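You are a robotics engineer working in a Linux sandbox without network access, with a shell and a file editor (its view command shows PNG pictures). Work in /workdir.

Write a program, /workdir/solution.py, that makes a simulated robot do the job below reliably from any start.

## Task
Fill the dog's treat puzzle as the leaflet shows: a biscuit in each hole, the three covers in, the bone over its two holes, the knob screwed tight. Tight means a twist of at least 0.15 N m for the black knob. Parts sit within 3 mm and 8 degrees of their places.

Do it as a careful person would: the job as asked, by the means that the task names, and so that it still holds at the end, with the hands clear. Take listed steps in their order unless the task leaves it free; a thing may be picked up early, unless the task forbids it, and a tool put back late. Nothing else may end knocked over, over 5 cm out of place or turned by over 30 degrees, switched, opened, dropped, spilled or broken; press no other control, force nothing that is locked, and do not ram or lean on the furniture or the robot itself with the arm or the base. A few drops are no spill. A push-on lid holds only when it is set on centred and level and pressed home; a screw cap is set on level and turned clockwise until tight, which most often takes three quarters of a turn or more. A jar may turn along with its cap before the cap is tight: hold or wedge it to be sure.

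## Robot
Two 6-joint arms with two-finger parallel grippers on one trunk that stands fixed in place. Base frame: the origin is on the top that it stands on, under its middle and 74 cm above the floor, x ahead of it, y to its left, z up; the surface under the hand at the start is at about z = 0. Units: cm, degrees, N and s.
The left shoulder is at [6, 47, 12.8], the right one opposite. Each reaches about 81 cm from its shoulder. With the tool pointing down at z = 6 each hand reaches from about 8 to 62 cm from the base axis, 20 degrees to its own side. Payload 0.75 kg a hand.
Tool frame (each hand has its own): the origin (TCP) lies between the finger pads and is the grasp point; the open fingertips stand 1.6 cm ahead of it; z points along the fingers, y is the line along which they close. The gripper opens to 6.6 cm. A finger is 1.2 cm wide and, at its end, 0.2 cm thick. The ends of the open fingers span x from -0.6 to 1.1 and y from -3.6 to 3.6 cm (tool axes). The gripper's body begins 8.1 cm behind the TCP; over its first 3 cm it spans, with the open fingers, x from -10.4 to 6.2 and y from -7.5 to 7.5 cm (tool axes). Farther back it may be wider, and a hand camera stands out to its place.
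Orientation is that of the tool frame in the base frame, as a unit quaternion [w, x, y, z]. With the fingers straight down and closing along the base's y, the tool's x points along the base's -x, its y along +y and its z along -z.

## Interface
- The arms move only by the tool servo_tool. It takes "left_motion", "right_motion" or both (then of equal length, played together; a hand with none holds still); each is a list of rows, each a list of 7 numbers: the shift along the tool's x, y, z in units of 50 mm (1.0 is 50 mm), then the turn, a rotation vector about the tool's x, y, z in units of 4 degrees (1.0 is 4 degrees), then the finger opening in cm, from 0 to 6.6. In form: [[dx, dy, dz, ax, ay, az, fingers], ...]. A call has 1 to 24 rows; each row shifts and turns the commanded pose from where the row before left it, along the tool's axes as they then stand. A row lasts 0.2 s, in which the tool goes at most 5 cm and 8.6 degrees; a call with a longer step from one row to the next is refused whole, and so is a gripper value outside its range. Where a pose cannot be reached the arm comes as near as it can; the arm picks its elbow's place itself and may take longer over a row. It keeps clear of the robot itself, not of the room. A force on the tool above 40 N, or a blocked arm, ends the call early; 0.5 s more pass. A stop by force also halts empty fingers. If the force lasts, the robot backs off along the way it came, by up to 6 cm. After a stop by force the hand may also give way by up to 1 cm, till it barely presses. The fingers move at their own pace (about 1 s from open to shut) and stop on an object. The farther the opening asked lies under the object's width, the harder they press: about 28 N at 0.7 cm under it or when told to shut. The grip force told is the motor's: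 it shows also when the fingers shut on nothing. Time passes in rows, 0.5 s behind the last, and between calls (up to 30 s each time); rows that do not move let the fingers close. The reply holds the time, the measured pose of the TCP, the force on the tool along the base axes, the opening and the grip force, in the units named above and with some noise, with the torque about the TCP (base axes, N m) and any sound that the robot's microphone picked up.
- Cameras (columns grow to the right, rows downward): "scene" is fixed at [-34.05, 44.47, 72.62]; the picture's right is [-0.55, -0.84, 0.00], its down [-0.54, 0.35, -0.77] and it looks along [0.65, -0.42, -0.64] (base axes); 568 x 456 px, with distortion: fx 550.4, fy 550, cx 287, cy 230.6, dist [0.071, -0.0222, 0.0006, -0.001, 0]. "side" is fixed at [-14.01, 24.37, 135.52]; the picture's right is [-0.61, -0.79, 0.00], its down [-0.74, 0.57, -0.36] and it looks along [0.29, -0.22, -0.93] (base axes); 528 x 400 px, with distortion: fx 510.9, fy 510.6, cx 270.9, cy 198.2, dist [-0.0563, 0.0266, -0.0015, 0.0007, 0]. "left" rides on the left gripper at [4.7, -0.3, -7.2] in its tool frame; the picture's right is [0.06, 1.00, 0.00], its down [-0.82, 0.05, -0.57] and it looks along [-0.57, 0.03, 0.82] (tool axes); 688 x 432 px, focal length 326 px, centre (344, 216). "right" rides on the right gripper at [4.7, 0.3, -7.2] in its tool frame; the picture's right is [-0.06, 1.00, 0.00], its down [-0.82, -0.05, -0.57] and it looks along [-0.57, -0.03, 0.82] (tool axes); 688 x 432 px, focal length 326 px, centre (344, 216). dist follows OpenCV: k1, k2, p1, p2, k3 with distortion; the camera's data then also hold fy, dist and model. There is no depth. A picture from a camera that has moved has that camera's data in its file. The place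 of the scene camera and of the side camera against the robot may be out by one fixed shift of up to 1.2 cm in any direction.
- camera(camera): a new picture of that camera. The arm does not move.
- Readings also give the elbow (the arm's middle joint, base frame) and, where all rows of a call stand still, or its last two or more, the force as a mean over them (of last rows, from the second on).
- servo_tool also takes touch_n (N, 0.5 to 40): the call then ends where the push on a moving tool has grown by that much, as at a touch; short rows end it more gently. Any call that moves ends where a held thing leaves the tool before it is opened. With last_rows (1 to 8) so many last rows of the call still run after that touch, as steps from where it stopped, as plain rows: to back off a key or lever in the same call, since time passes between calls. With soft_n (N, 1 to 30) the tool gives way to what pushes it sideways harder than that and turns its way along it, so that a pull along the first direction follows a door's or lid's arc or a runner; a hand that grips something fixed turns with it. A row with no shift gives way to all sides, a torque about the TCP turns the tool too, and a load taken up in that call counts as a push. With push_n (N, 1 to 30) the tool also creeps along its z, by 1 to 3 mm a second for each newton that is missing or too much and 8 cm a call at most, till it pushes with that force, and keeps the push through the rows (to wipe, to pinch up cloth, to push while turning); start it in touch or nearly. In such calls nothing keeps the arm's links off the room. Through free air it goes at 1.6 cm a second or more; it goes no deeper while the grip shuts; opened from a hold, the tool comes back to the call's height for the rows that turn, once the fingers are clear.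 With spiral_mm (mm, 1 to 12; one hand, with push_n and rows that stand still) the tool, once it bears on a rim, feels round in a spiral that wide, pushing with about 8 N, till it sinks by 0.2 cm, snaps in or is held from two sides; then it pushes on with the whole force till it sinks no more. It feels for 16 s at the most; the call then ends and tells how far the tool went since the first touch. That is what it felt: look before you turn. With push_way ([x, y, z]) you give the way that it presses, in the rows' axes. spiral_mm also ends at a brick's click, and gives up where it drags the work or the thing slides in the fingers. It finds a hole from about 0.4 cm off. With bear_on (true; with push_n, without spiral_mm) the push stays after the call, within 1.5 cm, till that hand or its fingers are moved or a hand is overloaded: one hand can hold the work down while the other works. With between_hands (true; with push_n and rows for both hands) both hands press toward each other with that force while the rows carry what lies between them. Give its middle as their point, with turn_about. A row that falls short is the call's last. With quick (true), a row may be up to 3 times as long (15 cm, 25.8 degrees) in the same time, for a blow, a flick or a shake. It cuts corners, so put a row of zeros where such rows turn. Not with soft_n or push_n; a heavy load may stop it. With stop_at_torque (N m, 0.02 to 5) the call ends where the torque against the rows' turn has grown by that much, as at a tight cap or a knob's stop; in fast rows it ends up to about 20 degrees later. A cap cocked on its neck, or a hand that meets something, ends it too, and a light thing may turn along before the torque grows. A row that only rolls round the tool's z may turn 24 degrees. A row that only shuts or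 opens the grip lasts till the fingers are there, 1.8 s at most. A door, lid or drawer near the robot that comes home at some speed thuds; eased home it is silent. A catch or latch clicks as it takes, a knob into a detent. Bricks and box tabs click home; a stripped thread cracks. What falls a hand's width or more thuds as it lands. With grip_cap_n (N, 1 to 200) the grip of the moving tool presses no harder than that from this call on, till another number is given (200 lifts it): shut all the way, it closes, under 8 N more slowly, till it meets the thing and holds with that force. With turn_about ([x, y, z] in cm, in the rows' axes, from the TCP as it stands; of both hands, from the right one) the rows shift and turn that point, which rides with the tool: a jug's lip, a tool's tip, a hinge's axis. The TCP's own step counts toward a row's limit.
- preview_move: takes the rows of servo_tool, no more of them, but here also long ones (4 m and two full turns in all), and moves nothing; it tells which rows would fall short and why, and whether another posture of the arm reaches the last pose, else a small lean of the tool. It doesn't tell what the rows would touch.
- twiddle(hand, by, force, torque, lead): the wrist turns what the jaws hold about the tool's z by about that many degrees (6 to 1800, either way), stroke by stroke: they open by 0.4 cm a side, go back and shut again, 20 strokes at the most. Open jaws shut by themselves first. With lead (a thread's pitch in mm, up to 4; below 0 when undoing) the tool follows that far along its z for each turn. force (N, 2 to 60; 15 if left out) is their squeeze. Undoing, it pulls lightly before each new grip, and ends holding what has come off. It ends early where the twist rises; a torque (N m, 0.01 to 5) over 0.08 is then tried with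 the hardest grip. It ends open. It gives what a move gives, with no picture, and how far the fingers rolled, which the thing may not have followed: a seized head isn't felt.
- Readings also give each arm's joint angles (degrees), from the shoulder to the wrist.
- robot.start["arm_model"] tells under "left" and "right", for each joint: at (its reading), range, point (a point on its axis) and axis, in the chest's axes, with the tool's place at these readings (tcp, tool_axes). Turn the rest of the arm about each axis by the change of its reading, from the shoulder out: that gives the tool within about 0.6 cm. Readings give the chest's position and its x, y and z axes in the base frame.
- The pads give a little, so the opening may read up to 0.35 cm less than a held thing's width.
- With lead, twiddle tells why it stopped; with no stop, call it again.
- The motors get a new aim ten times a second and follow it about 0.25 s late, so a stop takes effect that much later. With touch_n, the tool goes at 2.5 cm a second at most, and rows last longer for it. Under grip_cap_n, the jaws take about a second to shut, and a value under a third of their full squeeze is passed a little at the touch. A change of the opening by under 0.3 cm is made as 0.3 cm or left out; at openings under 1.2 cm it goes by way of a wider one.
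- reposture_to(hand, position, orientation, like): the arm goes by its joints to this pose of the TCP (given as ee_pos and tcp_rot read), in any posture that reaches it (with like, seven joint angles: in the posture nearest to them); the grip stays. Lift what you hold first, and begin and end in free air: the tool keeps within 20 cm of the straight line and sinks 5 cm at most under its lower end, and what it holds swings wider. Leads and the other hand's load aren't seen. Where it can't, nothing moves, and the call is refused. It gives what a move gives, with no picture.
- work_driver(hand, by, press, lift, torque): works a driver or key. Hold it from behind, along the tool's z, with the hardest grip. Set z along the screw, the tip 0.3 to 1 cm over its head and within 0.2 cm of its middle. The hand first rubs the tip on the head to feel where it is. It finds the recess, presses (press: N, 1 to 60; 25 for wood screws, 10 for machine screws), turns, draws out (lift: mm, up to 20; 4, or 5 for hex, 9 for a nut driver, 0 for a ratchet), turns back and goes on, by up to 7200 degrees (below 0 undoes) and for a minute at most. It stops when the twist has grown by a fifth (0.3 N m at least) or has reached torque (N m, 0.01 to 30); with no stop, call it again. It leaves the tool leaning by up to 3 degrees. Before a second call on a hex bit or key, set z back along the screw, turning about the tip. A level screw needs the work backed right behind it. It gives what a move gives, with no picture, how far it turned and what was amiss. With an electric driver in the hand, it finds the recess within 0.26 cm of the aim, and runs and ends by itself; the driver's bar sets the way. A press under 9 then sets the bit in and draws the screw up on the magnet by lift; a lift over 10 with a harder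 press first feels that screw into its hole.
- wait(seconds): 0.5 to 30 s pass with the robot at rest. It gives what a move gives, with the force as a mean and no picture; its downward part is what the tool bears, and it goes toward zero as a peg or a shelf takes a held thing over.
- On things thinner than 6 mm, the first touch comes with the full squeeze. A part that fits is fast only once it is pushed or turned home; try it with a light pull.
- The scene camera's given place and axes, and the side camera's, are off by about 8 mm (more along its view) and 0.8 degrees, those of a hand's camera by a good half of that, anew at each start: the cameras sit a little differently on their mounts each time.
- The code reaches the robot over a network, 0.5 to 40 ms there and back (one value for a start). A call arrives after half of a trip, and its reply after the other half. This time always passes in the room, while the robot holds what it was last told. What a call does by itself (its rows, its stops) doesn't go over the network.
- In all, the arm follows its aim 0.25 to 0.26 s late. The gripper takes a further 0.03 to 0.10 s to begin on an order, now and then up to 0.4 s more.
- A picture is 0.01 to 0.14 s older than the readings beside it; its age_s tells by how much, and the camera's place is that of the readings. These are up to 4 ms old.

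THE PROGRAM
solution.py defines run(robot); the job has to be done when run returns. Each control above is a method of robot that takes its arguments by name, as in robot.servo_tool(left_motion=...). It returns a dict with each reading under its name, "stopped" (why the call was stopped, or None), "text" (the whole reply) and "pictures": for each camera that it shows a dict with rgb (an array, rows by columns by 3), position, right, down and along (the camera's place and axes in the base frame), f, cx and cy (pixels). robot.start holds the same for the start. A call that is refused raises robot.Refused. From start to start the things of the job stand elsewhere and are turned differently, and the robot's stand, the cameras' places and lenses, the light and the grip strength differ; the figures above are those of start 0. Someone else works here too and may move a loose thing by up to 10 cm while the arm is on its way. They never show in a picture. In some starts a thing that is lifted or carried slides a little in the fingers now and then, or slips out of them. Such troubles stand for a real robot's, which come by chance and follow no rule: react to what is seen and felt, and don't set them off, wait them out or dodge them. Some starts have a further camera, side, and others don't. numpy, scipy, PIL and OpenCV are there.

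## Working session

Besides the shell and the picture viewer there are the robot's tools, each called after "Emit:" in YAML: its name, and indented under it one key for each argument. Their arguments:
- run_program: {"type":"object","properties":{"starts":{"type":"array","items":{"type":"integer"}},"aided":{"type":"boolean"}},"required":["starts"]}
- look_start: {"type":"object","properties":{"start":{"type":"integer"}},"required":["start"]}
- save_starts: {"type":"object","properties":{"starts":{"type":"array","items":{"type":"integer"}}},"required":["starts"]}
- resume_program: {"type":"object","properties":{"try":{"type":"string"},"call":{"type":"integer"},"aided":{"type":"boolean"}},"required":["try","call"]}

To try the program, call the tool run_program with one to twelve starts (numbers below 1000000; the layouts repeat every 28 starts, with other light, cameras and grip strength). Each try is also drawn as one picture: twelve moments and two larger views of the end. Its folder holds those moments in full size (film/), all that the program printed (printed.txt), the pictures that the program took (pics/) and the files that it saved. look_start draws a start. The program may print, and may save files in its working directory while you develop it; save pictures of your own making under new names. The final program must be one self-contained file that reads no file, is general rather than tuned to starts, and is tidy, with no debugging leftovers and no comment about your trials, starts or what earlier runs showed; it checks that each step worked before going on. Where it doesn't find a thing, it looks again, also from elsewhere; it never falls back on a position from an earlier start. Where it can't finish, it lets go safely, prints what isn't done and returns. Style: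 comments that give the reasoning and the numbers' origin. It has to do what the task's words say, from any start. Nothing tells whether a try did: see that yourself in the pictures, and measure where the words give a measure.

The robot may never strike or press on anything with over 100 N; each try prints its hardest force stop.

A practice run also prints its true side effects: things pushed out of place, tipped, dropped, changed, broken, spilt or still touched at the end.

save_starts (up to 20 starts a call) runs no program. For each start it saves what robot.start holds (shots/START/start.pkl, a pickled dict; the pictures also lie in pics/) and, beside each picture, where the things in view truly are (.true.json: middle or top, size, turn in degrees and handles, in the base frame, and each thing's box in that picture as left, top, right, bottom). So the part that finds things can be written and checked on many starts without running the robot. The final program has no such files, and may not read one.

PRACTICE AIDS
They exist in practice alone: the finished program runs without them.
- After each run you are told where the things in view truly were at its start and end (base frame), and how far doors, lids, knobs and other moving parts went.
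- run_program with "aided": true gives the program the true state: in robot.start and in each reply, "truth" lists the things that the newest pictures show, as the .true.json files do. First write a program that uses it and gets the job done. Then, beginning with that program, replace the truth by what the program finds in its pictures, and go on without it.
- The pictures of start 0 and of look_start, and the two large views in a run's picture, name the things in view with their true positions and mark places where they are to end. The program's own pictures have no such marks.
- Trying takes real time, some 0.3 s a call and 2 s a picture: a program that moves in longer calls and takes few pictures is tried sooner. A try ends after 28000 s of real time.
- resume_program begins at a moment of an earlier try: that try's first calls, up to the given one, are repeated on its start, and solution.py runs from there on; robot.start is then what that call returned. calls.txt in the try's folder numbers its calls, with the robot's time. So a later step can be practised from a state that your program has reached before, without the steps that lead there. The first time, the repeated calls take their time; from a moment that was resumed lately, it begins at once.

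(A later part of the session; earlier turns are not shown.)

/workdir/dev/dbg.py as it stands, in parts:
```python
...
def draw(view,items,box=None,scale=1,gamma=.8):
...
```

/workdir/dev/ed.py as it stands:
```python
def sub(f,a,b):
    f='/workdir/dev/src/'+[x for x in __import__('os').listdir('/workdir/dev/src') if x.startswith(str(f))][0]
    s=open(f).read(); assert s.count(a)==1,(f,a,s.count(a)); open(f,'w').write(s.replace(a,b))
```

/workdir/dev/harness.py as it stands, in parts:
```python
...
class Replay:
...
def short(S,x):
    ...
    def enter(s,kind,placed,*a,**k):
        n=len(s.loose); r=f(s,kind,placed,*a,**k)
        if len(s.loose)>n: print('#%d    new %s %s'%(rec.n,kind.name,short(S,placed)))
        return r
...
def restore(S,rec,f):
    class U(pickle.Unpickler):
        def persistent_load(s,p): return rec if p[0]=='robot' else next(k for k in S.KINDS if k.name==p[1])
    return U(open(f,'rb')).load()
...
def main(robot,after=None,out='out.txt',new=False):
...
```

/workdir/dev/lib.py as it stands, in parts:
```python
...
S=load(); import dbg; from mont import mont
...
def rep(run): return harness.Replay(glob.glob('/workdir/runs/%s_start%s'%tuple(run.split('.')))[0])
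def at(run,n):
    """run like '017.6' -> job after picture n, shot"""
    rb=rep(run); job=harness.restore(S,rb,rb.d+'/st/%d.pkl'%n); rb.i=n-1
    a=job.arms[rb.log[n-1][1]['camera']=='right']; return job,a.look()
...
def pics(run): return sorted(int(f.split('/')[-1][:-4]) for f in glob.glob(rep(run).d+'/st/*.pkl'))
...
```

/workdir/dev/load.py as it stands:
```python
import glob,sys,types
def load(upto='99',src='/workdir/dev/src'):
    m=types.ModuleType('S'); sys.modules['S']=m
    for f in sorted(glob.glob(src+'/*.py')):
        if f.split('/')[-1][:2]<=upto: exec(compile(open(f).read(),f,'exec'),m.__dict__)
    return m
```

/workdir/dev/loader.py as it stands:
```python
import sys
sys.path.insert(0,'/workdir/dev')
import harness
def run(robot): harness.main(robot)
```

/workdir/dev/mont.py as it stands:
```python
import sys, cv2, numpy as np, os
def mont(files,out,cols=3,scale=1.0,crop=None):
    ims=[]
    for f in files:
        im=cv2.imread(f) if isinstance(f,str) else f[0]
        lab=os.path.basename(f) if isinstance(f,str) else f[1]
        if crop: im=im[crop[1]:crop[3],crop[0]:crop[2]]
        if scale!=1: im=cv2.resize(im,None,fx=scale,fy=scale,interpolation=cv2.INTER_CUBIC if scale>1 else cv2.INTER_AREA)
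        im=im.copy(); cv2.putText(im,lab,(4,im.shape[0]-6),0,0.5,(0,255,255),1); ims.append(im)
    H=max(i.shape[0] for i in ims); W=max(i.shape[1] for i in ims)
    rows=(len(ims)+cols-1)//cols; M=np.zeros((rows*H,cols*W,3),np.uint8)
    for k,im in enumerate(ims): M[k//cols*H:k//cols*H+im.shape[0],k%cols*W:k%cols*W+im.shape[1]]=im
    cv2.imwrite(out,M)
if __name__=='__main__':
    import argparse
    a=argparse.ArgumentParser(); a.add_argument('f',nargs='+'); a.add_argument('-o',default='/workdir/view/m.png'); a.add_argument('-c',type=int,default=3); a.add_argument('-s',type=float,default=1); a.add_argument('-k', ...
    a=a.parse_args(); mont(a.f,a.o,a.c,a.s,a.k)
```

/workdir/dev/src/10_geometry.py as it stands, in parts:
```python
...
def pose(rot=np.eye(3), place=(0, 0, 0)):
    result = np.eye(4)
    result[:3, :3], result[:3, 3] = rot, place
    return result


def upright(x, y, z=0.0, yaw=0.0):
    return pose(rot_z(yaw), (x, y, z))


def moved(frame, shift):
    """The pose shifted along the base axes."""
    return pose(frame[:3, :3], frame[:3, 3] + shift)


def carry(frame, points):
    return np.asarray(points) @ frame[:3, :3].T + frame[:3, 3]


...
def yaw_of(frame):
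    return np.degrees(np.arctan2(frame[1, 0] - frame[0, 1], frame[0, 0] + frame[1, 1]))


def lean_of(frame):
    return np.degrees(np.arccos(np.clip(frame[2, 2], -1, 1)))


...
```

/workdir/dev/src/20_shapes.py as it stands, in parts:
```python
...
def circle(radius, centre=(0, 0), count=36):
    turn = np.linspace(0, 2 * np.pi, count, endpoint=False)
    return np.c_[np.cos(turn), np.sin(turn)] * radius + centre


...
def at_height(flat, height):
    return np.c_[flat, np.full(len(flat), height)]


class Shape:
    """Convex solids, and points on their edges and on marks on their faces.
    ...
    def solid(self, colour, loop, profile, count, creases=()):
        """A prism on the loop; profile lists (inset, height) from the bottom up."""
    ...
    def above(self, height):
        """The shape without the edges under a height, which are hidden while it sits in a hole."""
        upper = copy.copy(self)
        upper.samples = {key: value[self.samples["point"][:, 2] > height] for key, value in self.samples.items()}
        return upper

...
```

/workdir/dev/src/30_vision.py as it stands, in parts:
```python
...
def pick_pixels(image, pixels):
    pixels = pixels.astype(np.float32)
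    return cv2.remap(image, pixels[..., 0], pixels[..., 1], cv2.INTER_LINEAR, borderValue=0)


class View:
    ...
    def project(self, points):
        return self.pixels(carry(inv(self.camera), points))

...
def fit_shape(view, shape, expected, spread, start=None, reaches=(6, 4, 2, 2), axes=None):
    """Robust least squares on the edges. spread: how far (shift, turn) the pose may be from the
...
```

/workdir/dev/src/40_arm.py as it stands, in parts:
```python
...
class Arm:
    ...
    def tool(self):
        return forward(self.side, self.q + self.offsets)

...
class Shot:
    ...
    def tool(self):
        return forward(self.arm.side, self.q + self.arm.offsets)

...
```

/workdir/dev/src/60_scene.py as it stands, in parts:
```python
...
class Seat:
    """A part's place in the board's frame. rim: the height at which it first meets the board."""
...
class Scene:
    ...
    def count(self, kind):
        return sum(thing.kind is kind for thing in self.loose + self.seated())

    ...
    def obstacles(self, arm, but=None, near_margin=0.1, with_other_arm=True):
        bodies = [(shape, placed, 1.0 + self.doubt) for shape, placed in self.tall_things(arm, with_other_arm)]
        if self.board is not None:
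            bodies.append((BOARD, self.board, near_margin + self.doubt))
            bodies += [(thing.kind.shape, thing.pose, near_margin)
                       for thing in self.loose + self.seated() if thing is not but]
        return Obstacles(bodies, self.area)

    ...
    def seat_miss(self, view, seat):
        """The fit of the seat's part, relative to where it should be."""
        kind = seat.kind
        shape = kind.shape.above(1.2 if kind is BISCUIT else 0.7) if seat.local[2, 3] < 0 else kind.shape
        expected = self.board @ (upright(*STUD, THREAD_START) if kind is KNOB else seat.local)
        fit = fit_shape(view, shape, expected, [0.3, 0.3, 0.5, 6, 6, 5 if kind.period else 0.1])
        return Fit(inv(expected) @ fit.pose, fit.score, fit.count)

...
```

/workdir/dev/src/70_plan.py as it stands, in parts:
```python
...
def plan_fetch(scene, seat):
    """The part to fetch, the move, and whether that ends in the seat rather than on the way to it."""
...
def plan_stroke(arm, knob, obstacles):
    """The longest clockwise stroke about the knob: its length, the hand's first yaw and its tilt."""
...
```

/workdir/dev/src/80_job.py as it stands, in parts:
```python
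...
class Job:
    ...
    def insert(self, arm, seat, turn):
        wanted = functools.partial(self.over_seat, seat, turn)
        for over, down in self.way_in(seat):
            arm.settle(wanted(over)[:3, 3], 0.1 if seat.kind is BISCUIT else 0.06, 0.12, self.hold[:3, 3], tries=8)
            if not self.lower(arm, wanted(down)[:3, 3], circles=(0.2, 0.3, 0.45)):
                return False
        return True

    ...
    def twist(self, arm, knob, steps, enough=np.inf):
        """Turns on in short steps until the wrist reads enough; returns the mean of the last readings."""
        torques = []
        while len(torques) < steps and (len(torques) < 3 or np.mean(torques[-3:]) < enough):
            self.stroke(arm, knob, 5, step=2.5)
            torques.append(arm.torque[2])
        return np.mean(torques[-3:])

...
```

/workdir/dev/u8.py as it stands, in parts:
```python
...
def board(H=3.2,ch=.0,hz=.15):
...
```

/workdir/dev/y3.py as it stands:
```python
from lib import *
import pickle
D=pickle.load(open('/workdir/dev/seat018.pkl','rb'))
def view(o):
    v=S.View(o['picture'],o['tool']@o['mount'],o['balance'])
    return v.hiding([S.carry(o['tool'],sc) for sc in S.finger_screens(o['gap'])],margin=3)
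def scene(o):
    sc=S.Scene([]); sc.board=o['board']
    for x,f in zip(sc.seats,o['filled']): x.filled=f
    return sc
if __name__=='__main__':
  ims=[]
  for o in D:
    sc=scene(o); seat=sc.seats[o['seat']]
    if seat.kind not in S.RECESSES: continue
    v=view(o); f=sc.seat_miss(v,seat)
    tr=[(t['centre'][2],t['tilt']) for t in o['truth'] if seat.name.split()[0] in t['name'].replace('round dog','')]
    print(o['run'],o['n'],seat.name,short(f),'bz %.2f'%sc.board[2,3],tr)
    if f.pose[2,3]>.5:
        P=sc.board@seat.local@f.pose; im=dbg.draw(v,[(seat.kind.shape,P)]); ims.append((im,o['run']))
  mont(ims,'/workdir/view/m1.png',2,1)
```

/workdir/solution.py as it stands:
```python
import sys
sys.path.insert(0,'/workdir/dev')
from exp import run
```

View /workdir/view/m1.png

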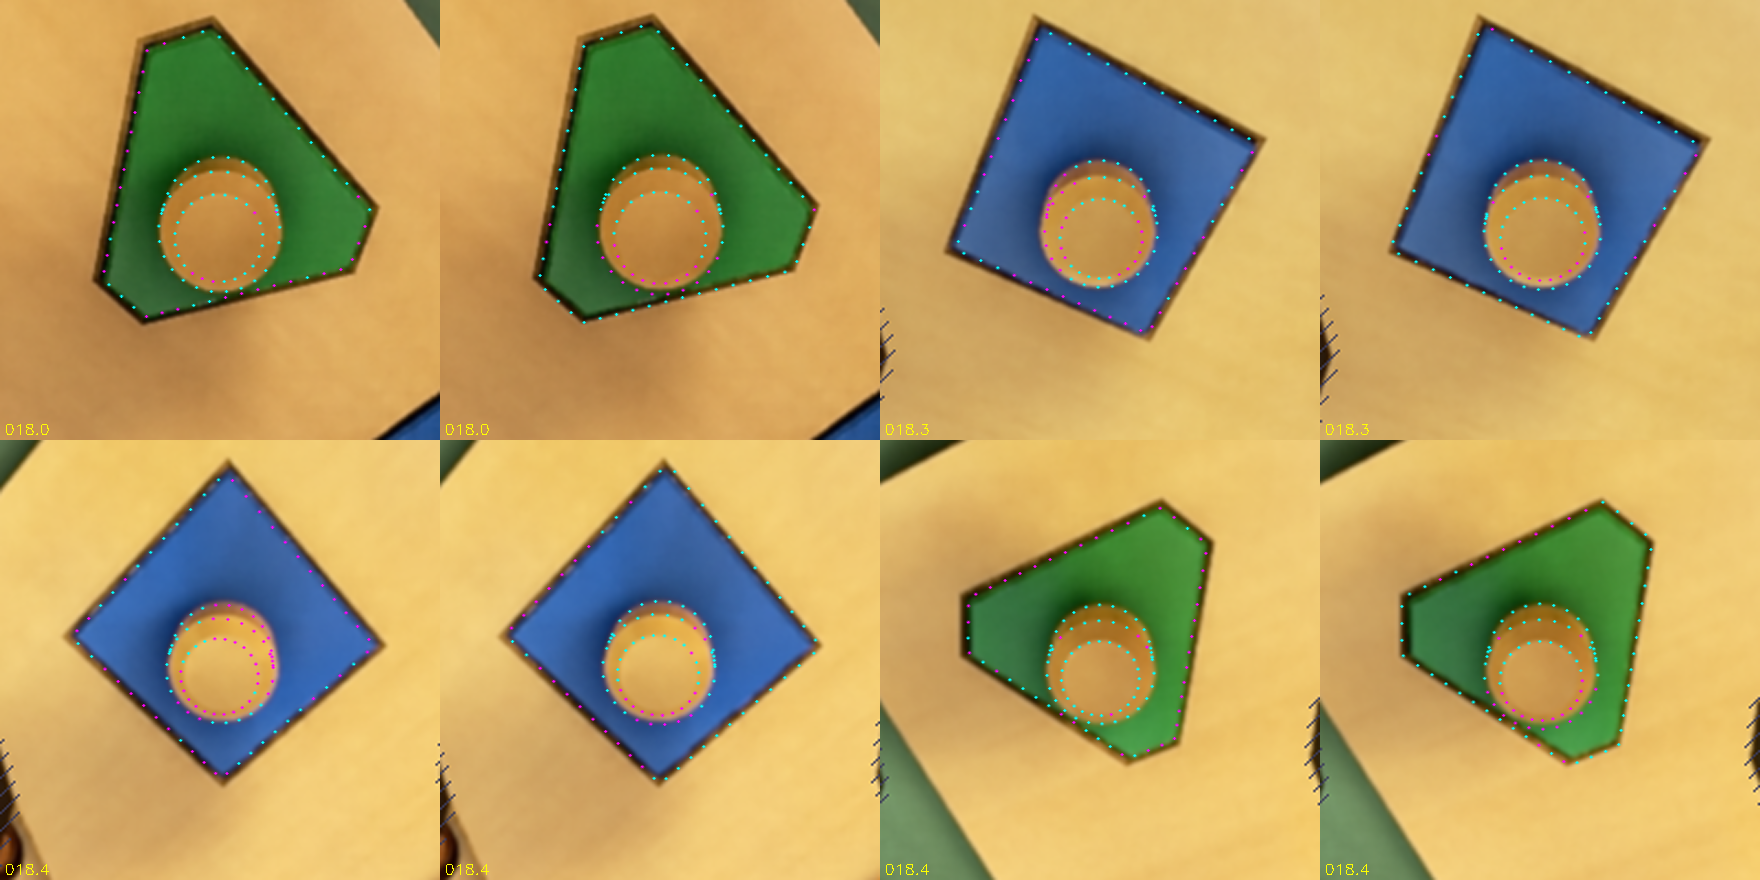

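```bash
cd /workdir/dev; cat > y5.py <<'E'
from y3 import *
ims=[];R=[]
for o in D:
    sc=scene(o); v=view(o)
    for i,seat in enumerate(sc.seats[:5]):
        if i<3 and sc.seats[5+i].filled or i>2 and sc.seats[8].filled: continue
        P=sc.board@seat.local
        px=v.project(S.carry(P,S.at_height(np.vstack([S.circle(.3,count=6),S.circle(.65,count=12)]),1.5)))[None]
        free=S.pick_pixels(v.free,px)[0]>.99
        if free.mean()<.5: continue
        f=sc.seat_miss(v,seat)
        fill=S.pick_pixels(v.maps['biscuit'],px)[0][free].mean()
        c=v.project(S.carry(P,(0,0,3.6)))[None,None]
        br=np.median(S.pick_pixels(v.shade**2,px)[0][free].max(1)); 
        ring=v.project(S.carry(sc.board,S.at_height(S.circle(3.4,seat.local[:2,3],24),0)))[None]; rf=S.pick_pixels(v.free*v.maps['wood'],ring)[0]>.9
        b0=np.median(S.pick_pixels(v.shade**2,ring)[0][rf].max(1)) if rf.any() else 1
        R.append((seat.filled,i==o['seat'],f.score,f.count,fill,br/b0))
        if (not seat.filled and fill>.4) or (seat.filled and fill<.7): ims.append((dbg.draw(v,[(seat.kind.shape.above(1.2),P)],box=50,scale=2),'%s %d f%.2f s%.2f'%(o['run'],seat.filled,fill,f.score)))
R=np.array(R,float)
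for name,m in (('just put',R[:,1]>0),('filled',(R[:,0]>0)&(R[:,1]==0)),('empty',R[:,0]==0)):
    print(name,m.sum()); print(np.percentile(R[m,2:],[0,5,50,95,100],axis=0).T)
mont(ims[:32],'/workdir/view/m1.png',8,1)
E
OMP_NUM_THREADS=1 python y5.py
```

```text
just put 35
[[ 0.59  0.61  0.91  0.98  1.  ]
 [34.   38.7  58.   63.   64.  ]
 [ 0.92  0.97  1.    1.    1.  ]
 [ 0.41  0.49  0.76  0.91  0.93]]
filled 52
[[ 0.28  0.32  0.67  0.95  0.97]
 [11.   14.1  33.   53.45 56.  ]
 [ 0.66  0.71  1.    1.    1.  ]
 [ 0.33  0.38  0.6   0.81  0.96]]
empty 54
[[ 0.    0.    0.22  0.48  0.66]
 [ 0.    0.   11.   23.7  27.  ]
 [ 0.01  0.02  0.23  0.72  0.82]
 [ 0.04  0.05  0.3   0.41  0.44]]
```

View /workdir/view/m1.png

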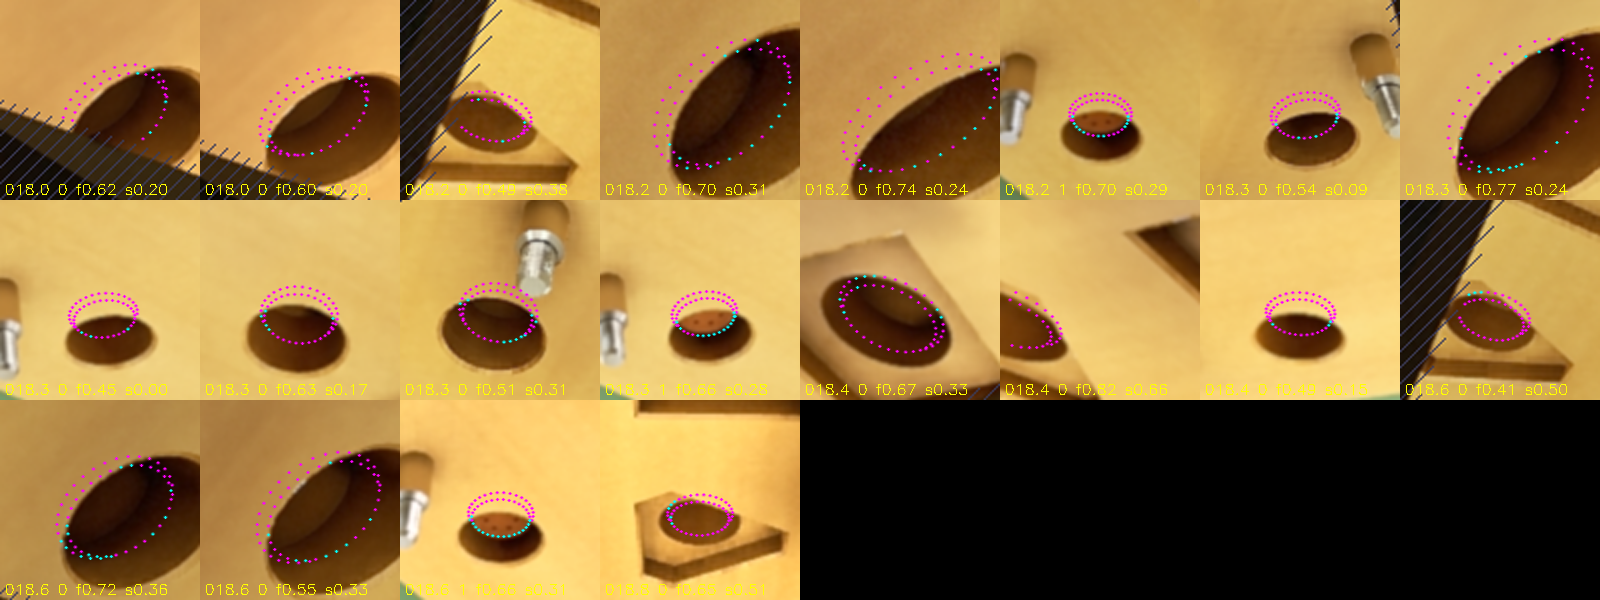

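```bash
cd /workdir/dev; cat > e.py <<'E'
from ed import sub
sub(60,'''        fit = fit_shape(view, shape, expected, [0.3, 0.3, 0.5, 6, 6, 5 if kind.period else 0.1])
''','''        if kind is BISCUIT:  # the rim of an empty hole could pass for its outline
            top = view.project(carry(expected, at_height(circle(0.6, count=12), kind.height)))
            if pick_pixels(view.maps[kind.colour], top[None]).mean() < 0.8:
                return Fit(np.eye(4))
        fit = fit_shape(view, shape, expected, [0.3, 0.3, 0.5, 6, 6, 5 if kind.period else 0.1])
''')
sub(80,'''    """A cover that is caught on its rim leans by 9 degrees, or else lies 0.65 cm too high."""
    lean = 15 if seat.kind is BISCUIT else 5
    return (miss.score > least_score and norm(miss.pose[:2, 3]) < 0.5 and miss.pose[2, 3] < 0.5
            and lean_of(miss.pose) < lean and abs(yaw_of(miss.pose)) < 7)
''','''    """One picture tells the height poorly. But a cover that is caught on its rim leans by
    9 degrees, or is turned by more than the 2.6 degrees that its recess allows."""
    lean, turn = (15, 7) if seat.kind is BISCUIT else (5, 7) if seat.kind is BONE else (5, 4)
    return (miss.score > least_score and norm(miss.pose[:2, 3]) < 0.5 and miss.pose[2, 3] < 1.0
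            and lean_of(miss.pose) < lean and abs(yaw_of(miss.pose)) < turn)
''')
sub(60,'''    seats += [Seat(BISCUIT, centre, -HOLE_DEPTH, 0, "biscuit under the bone") for centre in PLAIN_HOLES]
''','''    seats += [Seat(BISCUIT, centre, -HOLE_DEPTH, 0, f"{which} biscuit under the bone")
              for which, centre in zip(("first", "second"), PLAIN_HOLES)]
''')
E
python e.py
cat > src/00_header.py <<'E'
"""Fills the dog's treat puzzle: five biscuits, three covers, the bone, and the knob screwed tight.

The parts have about a millimetre of play in their seats, while the arms' readings are off by
several. So the program
 1. calibrates both arms and their hand cameras on pictures of the board and of the fingers,
 2. finds each part by fitting the edges of its known shape to a picture, afresh before each grip,
 3. measures the held part and the board in one picture, and sets the part in by short shifts,
    feeling for the rim,
 4. screws the knob down stroke by stroke, until the wrist reads well over the asked twist.
Each step is checked in a picture. One that went wrong is tried afresh from what can be seen then.
"""

E
cat > build.py <<'E'
import glob,sys
parts=[open(f).read().strip('\n') for f in sorted(glob.glob('/workdir/dev/src/*.py'))]
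text=parts[0]+'\n\n'+'\n\n\n'.join(parts[1:])+'\n'
compile(text,'solution.py','exec')
open(sys.argv[1] if len(sys.argv)>1 else '/workdir/solution.py','w').write(text); print(text.count('\n'),'lines')
E
python build.py /tmp/sol.py; python -m pyflakes /tmp/sol.py 2>&1 | head; cat w5.py | head -30; ls ../shots/0 ../shots/0/pics; python -c "
import json;print(json.dumps(json.load(open('/workdir/shots/0/pics/'+[f for f in __import__('os').listdir('/workdir/shots/0/pics') if 'scene' in f and 'true' in f][0])))[:2500])"
```

```text
2119 lines
python3.13: No module named pyflakes
from lib import *
import sys
def calls(run,a,b,name,seat,side):
    rb=rep(run)
    for n in range(a,b+1):
        nm,kw,r=rb.log[n-1]; tr=r.get('truth',[])
        B=[t for t in tr if 'board' in t['name']]; c=[t for t in tr if name in t['name']]
        if not B or not c: print(n,nm); continue
        B=S.upright(*B[0]['centre'][:2],3.5,B[0]['yaw']); hole=S.carry(B,(*seat,0))
        t=min(c,key=lambda t:np.linalg.norm(np.array(t['centre'][:2])-hole[:2]))
        rows=np.array(kw.get(side+'_motion',[[0]*7])).sum(0)
        print(n,nm[:5],'rows',rows[:3]*5,'off',np.array(t['centre'][:2])-hole[:2],'foot',t['foot_top_z'][0],'yaw %.0f'%(t['yaw']-S.yaw_of(B)),'tilt',t['tilt'],r.get(side+'_force'),r.get(side+'_ee_pos'))
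if __name__=='__main__': calls('017.0',340,354,'triangle',(9.2,-4.8),'right')
../shots/0:
pics
start.pkl

../shots/0/pics:
000_left.json
000_left.png
000_left.true.json
000_right.json
000_right.png
000_right.true.json
000_scene.json
000_scene.png
000_scene.true.json
000_side.json
000_side.png
000_side.true.json
{"time_s": 0.0, "things": [{"name": "treat puzzle board", "centre": [32.6, 2.9, 3.2], "size": [29.0, 19.0, 6.4], "yaw": -102.0, "tilt": 0, "foot_top_z": [0.0, 6.4], "box": [189, 211, 362, 320]}, {"name": "round dog biscuit", "centre": [52.0, 29.5, 0.8], "size": [2.4, 2.4, 1.5], "yaw": -111.0, "tilt": 0, "foot_top_z": [0.0, 1.5], "box": [97, 253, 111, 266]}, {"name": "round dog biscuit", "centre": [13.4, 14.2, 0.8], "size": [2.4, 2.4, 1.5], "yaw": -65.0, "tilt": 0, "foot_top_z": [0.0, 1.5], "box": [271, 351, 286, 368]}, {"name": "round dog biscuit", "centre": [18.0, 32.0, 0.8], "size": [2.4, 2.4, 1.5], "yaw": 168.0, "tilt": 0, "foot_top_z": [0.0, 1.5], "box": [154, 383, 172, 401]}, {"name": "round dog biscuit", "centre": [44.4, 29.8, 0.8], "size": [2.4, 2.4, 1.5], "yaw": 33.0, "tilt": 0, "foot_top_z": [0.0, 1.5], "box": [110, 276, 124, 290]}, {"name": "round dog biscuit", "centre": [10.6, 27.5, 0.8], "size": [2.4, 2.4, 1.5], "yaw": -10.0, "tilt": 0, "foot_top_z": [0.0, 1.5], "box": [204, 404, 221, 423]}, {"name": "round cover", "centre": [43.7, -20.1, 1.7], "size": [5.2, 5.2, 3.4], "yaw": 164.0, "tilt": 0, "foot_top_z": [0.0, 3.4], "box": [323, 186, 347, 208]}, {"name": "square cover", "centre": [17.7, -19.0, 1.7], "size": [4.8, 4.8, 3.4], "yaw": -106.0, "tilt": 0, "foot_top_z": [0.0, 3.4], "box": [395, 254, 430, 280]}, {"name": "triangle cover", "centre": [27.4, -31.3, 1.7], "size": [5.7, 5.0, 3.4], "yaw": 42.0, "tilt": 0, "foot_top_z": [0.0, 3.4], "box": [410, 206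, 438, 229]}, {"name": "wooden bone", "centre": [31.6, 25.9, 0.8], "size": [15.8, 5.4, 1.6], "yaw": 176.0, "tilt": 0, "foot_top_z": [0.0, 1.6], "box": [136, 283, 195, 357]}, {"name": "black knob", "centre": [12.5, 2.5, 1.1], "size": [3.2, 3.2, 2.1], "yaw": 104.0, "tilt": 0, "foot_top_z": [0.0, 2.1], "box": [330, 321, 350, 340]}, {"name": "leaflet", "centre": [61.4, -9.7, 13.3], "size": [42.0, 19.3, 26.5], "yaw": -81.0, "tilt": 0, "foot_top_z": [0.0, 26.5], "box": [146, 37, 346, 235]}]}
```

```bash
cd /workdir/dev; cat > y6.py <<'E'
# offline planning over all layouts
from lib import *
import json,pickle,time,sys
class R: pass
def setup(s):
    r=R(); r.start=pickle.load(open(f'/workdir/shots/{s}/start.pkl','rb')); job=S.Job(r); sc=job.scene; sc.doubt=0
    T={}
    for f in glob.glob(f'/workdir/shots/{s}/pics/*.true.json'):
        for t in json.load(open(f))['things']: T[(t['name'],tuple(t['centre']))]=t
    for t in T.values():
        n=t['name']; P=S.upright(*t['centre'][:2],0,t['yaw'])
        if 'board' in n: sc.board=S.moved(P,3.5*S.UP)
        elif 'leaflet' in n: sc.leaflet=S.upright(*t['centre'][:2],0,t['yaw']+90)@S.upright(-9.65,0)
        else:
            k=[k for k in S.KINDS if k.name in n][-1] if 'biscuit' in n else [k for k in S.KINDS if k.name in n][0]
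            if k is S.TRIANGLE_COVER: P=P@S.upright(0,-.475)
            sc.enter(k,P)
    return job
if __name__=='__main__':
  for s in range(int(sys.argv[1]),int(sys.argv[2])):
    job=setup(s); sc=job.scene; out=[]; t0=time.time(); tm=0
    for seat in sc.seats:
        o=''
        for k in range(4):
            if not any(t.kind is seat.kind for t in sc.loose): o+='missing'; break
            t1=time.time(); thing,mv,direct=S.plan_fetch(sc,seat); tm=max(tm,time.time()-t1)
            if mv.cost==np.inf: o+='INF'; break
            o+='%s%.0f%s'%(mv.arm.side[0],mv.cost,'' if direct else '>')
            if direct: sc.loose.remove(thing); seat.filled=True; break
            thing.pose=mv.goal@S.upright(0,0,0,mv.turn)
        out.append(o)
    knob=sc.board@S.upright(*S.STUD,2)
    st=[S.plan_stroke(a,knob,sc.obstacles(a,with_other_arm=False)) for a in job.arms]
    print(s,' '.join(out),'|',[(int(a),c) for a,b,c in st],'%.0fs max %.0f'%(time.time()-t0,tm),flush=True)
E
(OMP_NUM_THREADS=1 python y6.py 0 14 > /tmp/a.txt 2>&1 &) ; OMP_NUM_THREADS=1 timeout 550 python y6.py 14 28 > /tmp/b.txt 2>&1; sleep 5; cat /tmp/a.txt /tmp/b.txt
```

```text
0 l2 l2 l2 l2 l3 r5 r0 r0 l2 l0 | [(320, 0), (176, 8)] 3s max 1
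1 l2 l2 l2 l2 l3 r2 r0 r1 l1 l0 | [(320, 0), (320, 0)] 3s max 1
2 l2 l2 l7 l2 l7 r0 r0 r0 l4 r0 | [(160, 32), (320, 0)] 3s max 1
3 l2 l3 l9>r3 l2 l9 r0 r0 r0 l4 r1 | [(144, 24), (320, 0)] 4s max 1
4 r4 r7 l9>r3 l4 l10>r3 r7 r0 r0 l9>r2 r0 | [(112, 32), (320, 0)] 4s max 1
5 l2 l2 l3 l2 l3 r4 r0 r0 l1 r1 | [(312, 0), (320, 0)] 3s max 1
6 l2 l2 l2 l2 l2 l0 r4 r0 l2 r2 | [(320, 0), (144, 24)] 3s max 1
7 l2 r2 r2 l2 r4 r1 r0 r1 l4 r0 | [(144, 24), (320, 0)] 4s max 1
8 l2 l2 l3 l3 r4 r0 r0 r0 l1 r0 | [(320, 0), (320, 0)] 3s max 1
9 l2 l2 l2 l2 r4 r6 r1 r3 l2 r3 | [(320, 0), (128, 32)] 3s max 1
10 l3 l2 l2 l2 l2 r0 r1 r0 l2 r0 | [(320, 0), (320, 0)] 3s max 1
11 l2 l3 r3 l3 r7 r0 r0 r0 l5 r0 | [(144, 32), (320, 0)] 3s max 1
12 l2 l2 l2 l2 l3 l1 r2 r0 l2 r5 | [(320, 0), (112, 32)] 3s max 1
13 l2 l2 l2 l4 l3 r0 r0 r0 l10>r3 r1 | [(160, 32), (320, 0)] 3s max 1
14 l2 l2 l2 l4 INF l0 r3 r0 l2 r7 | [(320, 0), (112, 32)] 28s max 25
15 l2 l2 l2 l4 l4 r5 r2 r1 l2 r1 | [(320, 0), (312, 0)] 3s max 1
16 l2 l2 r3 l2 l4 r0 r7 r1 l2 l1 | [(320, 0), (320, 0)] 3s max 1
17 l2 l2 l2 l2 l2 r0 r0 r1 l2 r3 | [(320, 0), (120, 24)] 3s max 1
18 l2 l2 l3 l2 l3 r2 r1 r0 l1 r1 | [(320, 0), (160, 8)] 3s max 1
19 l2 l2 l3 l2 l4 r0 r0 r3 l2 r0 | [(320, 0), (320, 0)] 3s max 1
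20 l2 l2 r2 l2 l3 r5 r0 r0 l1 l0 | [(320, 0), (160, 24)] 4s max 1
21 l3 l2 l2 l4 l3 r0 r0 r1 l7 r0 | [(160, 24), (320, 0)] 3s max 1
22 l2 l2 l2 l3 l2 r2 r1 r4 l3 r0 | [(320, 0), (320, 0)] 3s max 1
23 l2 l2 l2 l2 l3 r3 r0 r0 l1 l1 | [(320, 0), (320, 0)] 3s max 1
24 l6 l2 l2 l2 l5 r0 r0 r1 l1 r0 | [(320, 0), (320, 0)] 3s max 1
25 l2 r2 r3 l3 r4 r0 r8 r8 l5 r0 | [(128, 24), (320, 0)] 4s max 1
26 r3 l2 l2 l2 l2 r1 r5 r7>l0 l1 r1 | [(320, 0), (160, 8)] 4s max 1
27 l2 l2 l3 l2 l2 r0 r0 r0 l2 r2 | [(320, 0), (160, 24)] 3s max 1
```

```bash
cd /workdir/dev; cat > y7.py <<'E'
from y6 import *
job=setup(14); sc=job.scene
print(short(sc.board),short(sc.leaflet))
for t in sc.loose: print(short(t),[round(float(np.linalg.norm(t.pose[:2,3]-s[:2])),1) for s in S.SHOULDER.values()])
print([short(sc.board@s.local) for s in sc.seats[:5]])
E
OMP_NUM_THREADS=1 python y7.py; python mont.py ../shots/14/pics/000_scene.png ../shots/14/pics/000_left.png -c 2 -s 1.3 -o ../view/m1.png
```

```text
[25.30 12.30 3.50|-92.0 0.0] [46.46 13.06 0.00|2.0 0.0]
biscuit[18.20 44.90 0.00|-94.0 0.0] [12.4, 92.7]
biscuit[16.90 39.70 0.00|126.0 0.0] [13.1, 87.4]
biscuit[6.00 19.80 0.00|-153.0 0.0] [27.2, 66.8]
biscuit[12.60 32.40 0.00|-23.0 0.0] [16.0, 79.7]
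biscuit[21.50 33.00 0.00|-85.0 0.0] [20.9, 81.5]
round cover[10.50 13.10 0.00|176.0 0.0] [34.2, 60.3]
square cover[24.40 -24.40 0.00|12.0 0.0] [73.7, 29.1]
triangle cover[28.83 -14.00 0.00|-51.0 0.0] [65.1, 40.1]
bone[24.80 44.40 0.00|-90.0 0.0] [19.0, 93.3]
knob[5.80 -25.30 0.00|-6.0 0.0] [72.3, 21.7]
['[21.42 21.64 1.05|-92.0 0.0]', '[21.10 12.45 1.05|-92.0 0.0]', '[20.18 3.27 1.05|-92.0 0.0]', '[30.46 16.92 1.05|-92.0 0.0]', '[30.13 7.33 1.05|-92.0 0.0]']
```

View /workdir/view/m1.png

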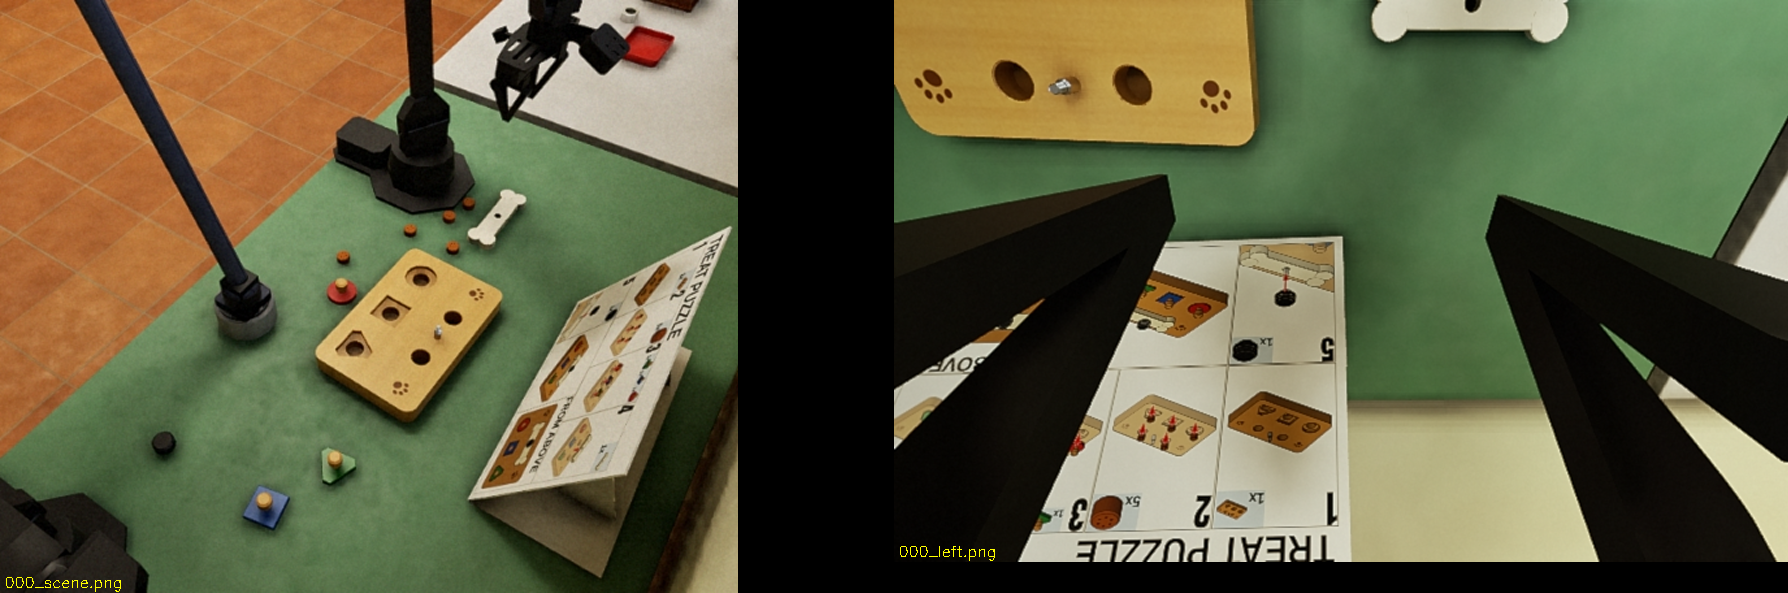

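```bash
cd /workdir/dev; cat > y8.py <<'E'
from lib import *
C=[]
for s in (0,2,3,4,5,6,8,9):
    run='018.%d'%s; rb=rep(run)
    for n in pics(run):
        if n<60: continue
        job=harness.restore(S,rb,rb.d+'/st/%d.pkl'%n); a=job.arms[rb.log[n-1][1]['camera']=='right']; cam=a.tool@a.mount
        for side,sh in S.SHOULDER.items():
            L=S.carry(np.linalg.inv(cam),S.at_height(S.circle(10,sh[:2],16),0)); px=L[:,:2]/L[:,2:]*326
            k=((L[:,2]>1)&(abs(px[:,0])<340)&(px[:,1]>-214)&(px[:,1]<20)).sum()
            if k>=3: C.append((k,run,n,side,float(np.linalg.norm(cam[:3,3]-sh*(1,1,0)))))
C.sort(reverse=True); print(C[:14])
ims=[];seen=set()
for k,run,n,side,d in C:
    if (run,side) in seen: continue
    seen.add((run,side))
    job,sh=at(run,n); v=sh.view(); im=dbg.img(v,.5)
    for r,z,c in ((10,0,(0,255,255)),(11,0,(0,0,255)),(10,1,(255,255,0))):
        for p in v.project(S.at_height(S.circle(r,S.SHOULDER[side][:2],72),z)): cv2.circle(im,tuple(np.round(p).astype(int).tolist()),1,c,-1)
    ims.append((im,'%s %d %s'%(run,n,side)))
    if len(ims)==4: break
mont(ims,'/workdir/view/m1.png',2,1.2)
E
OMP_NUM_THREADS=1 python y8.py
```

```text
[(np.int64(15), '018.6', 636, 'right', 39.75285293651313), (np.int64(14), '018.6', 613, 'right', 35.69914524225614), (np.int64(13), '018.9', 634, 'right', 35.150113378949094), (np.int64(13), '018.9', 632, 'right', 35.285234510796705), (np.int64(13), '018.6', 812, 'right', 40.05433917654163), (np.int64(12), '018.9', 1175, 'right', 35.128378331514355), (np.int64(12), '018.9', 1173, 'right', 35.087885353174364), (np.int64(12), '018.9', 813, 'right', 34.213332084072626), (np.int64(12), '018.9', 627, 'right', 35.5749476242357), (np.int64(12), '018.6', 887, 'right', 34.87621127055372), (np.int64(12), '018.6', 885, 'right',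 34.87433383556699), (np.int64(12), '018.6', 883, 'right', 35.507306391171845), (np.int64(12), '018.6', 541, 'right', 35.32969104142541), (np.int64(11), '018.9', 1268, 'right', 35.163067921186205)]
```

View /workdir/view/m1.png

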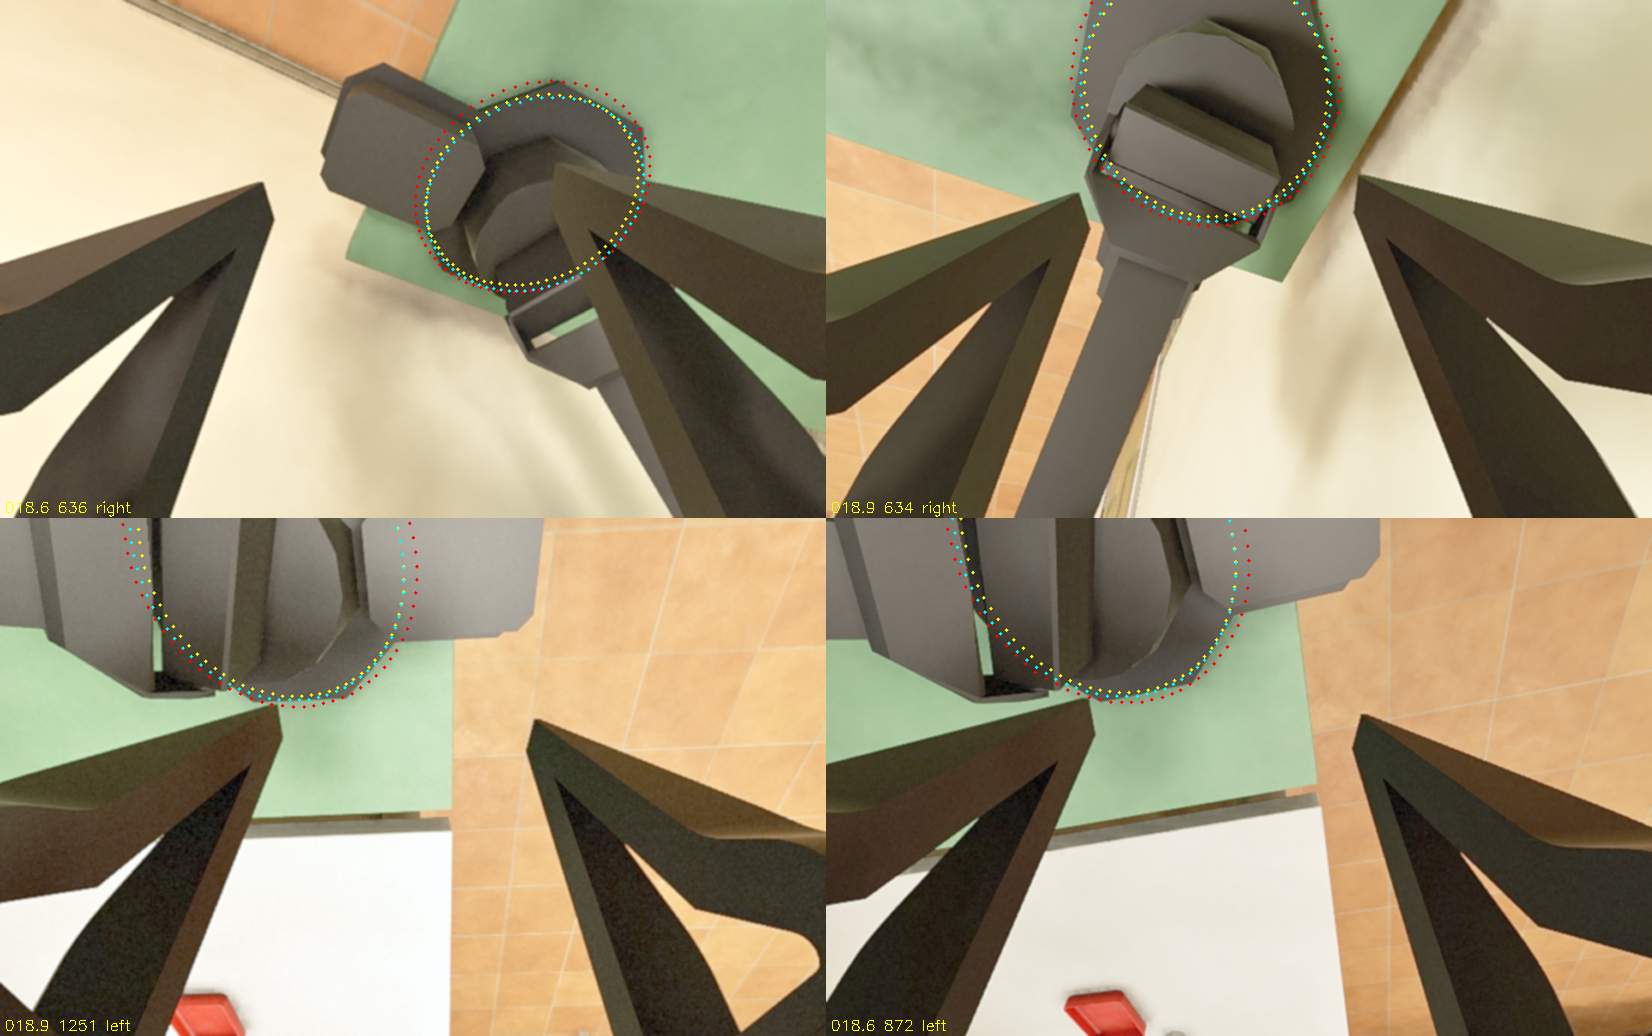

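```bash
cd /workdir/dev; cat > e.py <<'E'
from ed import sub
sub(60,'''    """A round bar between two points, as a shape and its pose."""''','''    """An eight-sided bar between two points, as a shape and its pose."""''')
sub(60,'''    shape = Shape().solid(None, circle(radius / np.cos(np.pi / 8), count=8), [(0, 0), (0, norm(end - start))], 0)
''','''    octagon = circle(radius / np.cos(np.pi / 8), count=16)[1::2]
    shape = Shape().solid(None, octagon, [(0, 0), (0, norm(end - start))], 0)
''')
sub(60,'''shoulder * (1, 1, 0.15), 11.0)''','''shoulder * (1, 1, 0.15), 10.0)''')
E
python e.py; OMP_NUM_THREADS=1 python y6.py 14 15; cp loader.py ../solution.py
```

```text
14 l2 l2 l2 l3 l3 l0 r3 r0 l2 r7 | [(320, 0), (112, 32)] 3s max 1
```

```bash
cd /tmp && mkdir -p tt && cd tt && cat > t.py <<'E'
import sys; sys.path.insert(0,'/workdir/dev')
import harness,glob
rb=harness.Replay(glob.glob('/workdir/runs/018_start0')[0])
harness.main(rb,out=None,new=True)
E
OMP_NUM_THREADS=1 timeout 300 python t.py 2>&1 | tail -20
```

```text
#48    settle [13.2  14.44  1.63] 0.15 0.30 [0.3  0.   1.39] -> True 1 calls miss [-0.01  0.14 -0.02]
#49    settle [13.2  14.44  1.13] 0.08 0.10 [0.3  0.   1.39] -> True 1 calls miss [ 0.03 -0.02  0.  ]
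#50    fingers 0 12 -> None gap 2.25
#52 t99 put_in L biscuit under the round cover _
#52 t99  line_up L biscuit under the round cover _
#54     measure_hold _ -> True hold [0.05 0.02 2.33] axis [  0.02   0.13 -57.3 ] at [30.02 12.65 8.56|26.9 1.2] [([30.2, 12.5, 9.4], -39.0, 1)]
#54     track_board _ -> False [32.36 3.03 3.50|-102.3 0.0]
#54 t101   see_board L
#56      track_board _ -> True [31.31 -2.17 3.50|-102.3 0.1]
#58     measure_hold _ -> True hold [0.06 0.02 2.32] axis [ -0.17   0.07 -57.3 ] at [29.21 7.58 8.47|27.7 0.3] [([29.4, 7.5, 9.2], -38.0, 1)]
#58     track_board _ -> True [31.29 -2.26 3.50|-102.4 0.1]
#61     settle [29.16  7.63  4.21] 0.10 0.20 [0.06 0.02 2.32] -> True 2 calls miss [-0.02 -0.04 -0.01]
#62     measure_hold _ -> True hold [0.08 0.02 2.27] axis [  0.02   0.08 -57.3 ] at [29.08 7.70 4.27|27.4 2.2] [([29.4, 7.5, 5.0], -39.0, 2)]
#62     track_board _ -> True [31.24 -2.25 3.50|-102.4 0.1]
#65     settle [29.12  7.64  4.22] 0.10 0.20 [0.08 0.02 2.27] -> True 2 calls miss [-0.02  0.08  0.04]
#66     measure_hold _ -> True hold [0.11 0.02 2.19] axis [  0.21   0.06 -57.3 ] at [29.02 7.60 4.27|27.4 0.8] [([29.3, 7.5, 4.9], -39.0, 1)]
#66     track_board _ -> True [31.25 -2.27 3.49|-102.4 0.1]
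#73   fingers 6.60 -> None gap 6.60
exit diverged at 75
calls 73 pics 25 wall 17 cpu 18
```

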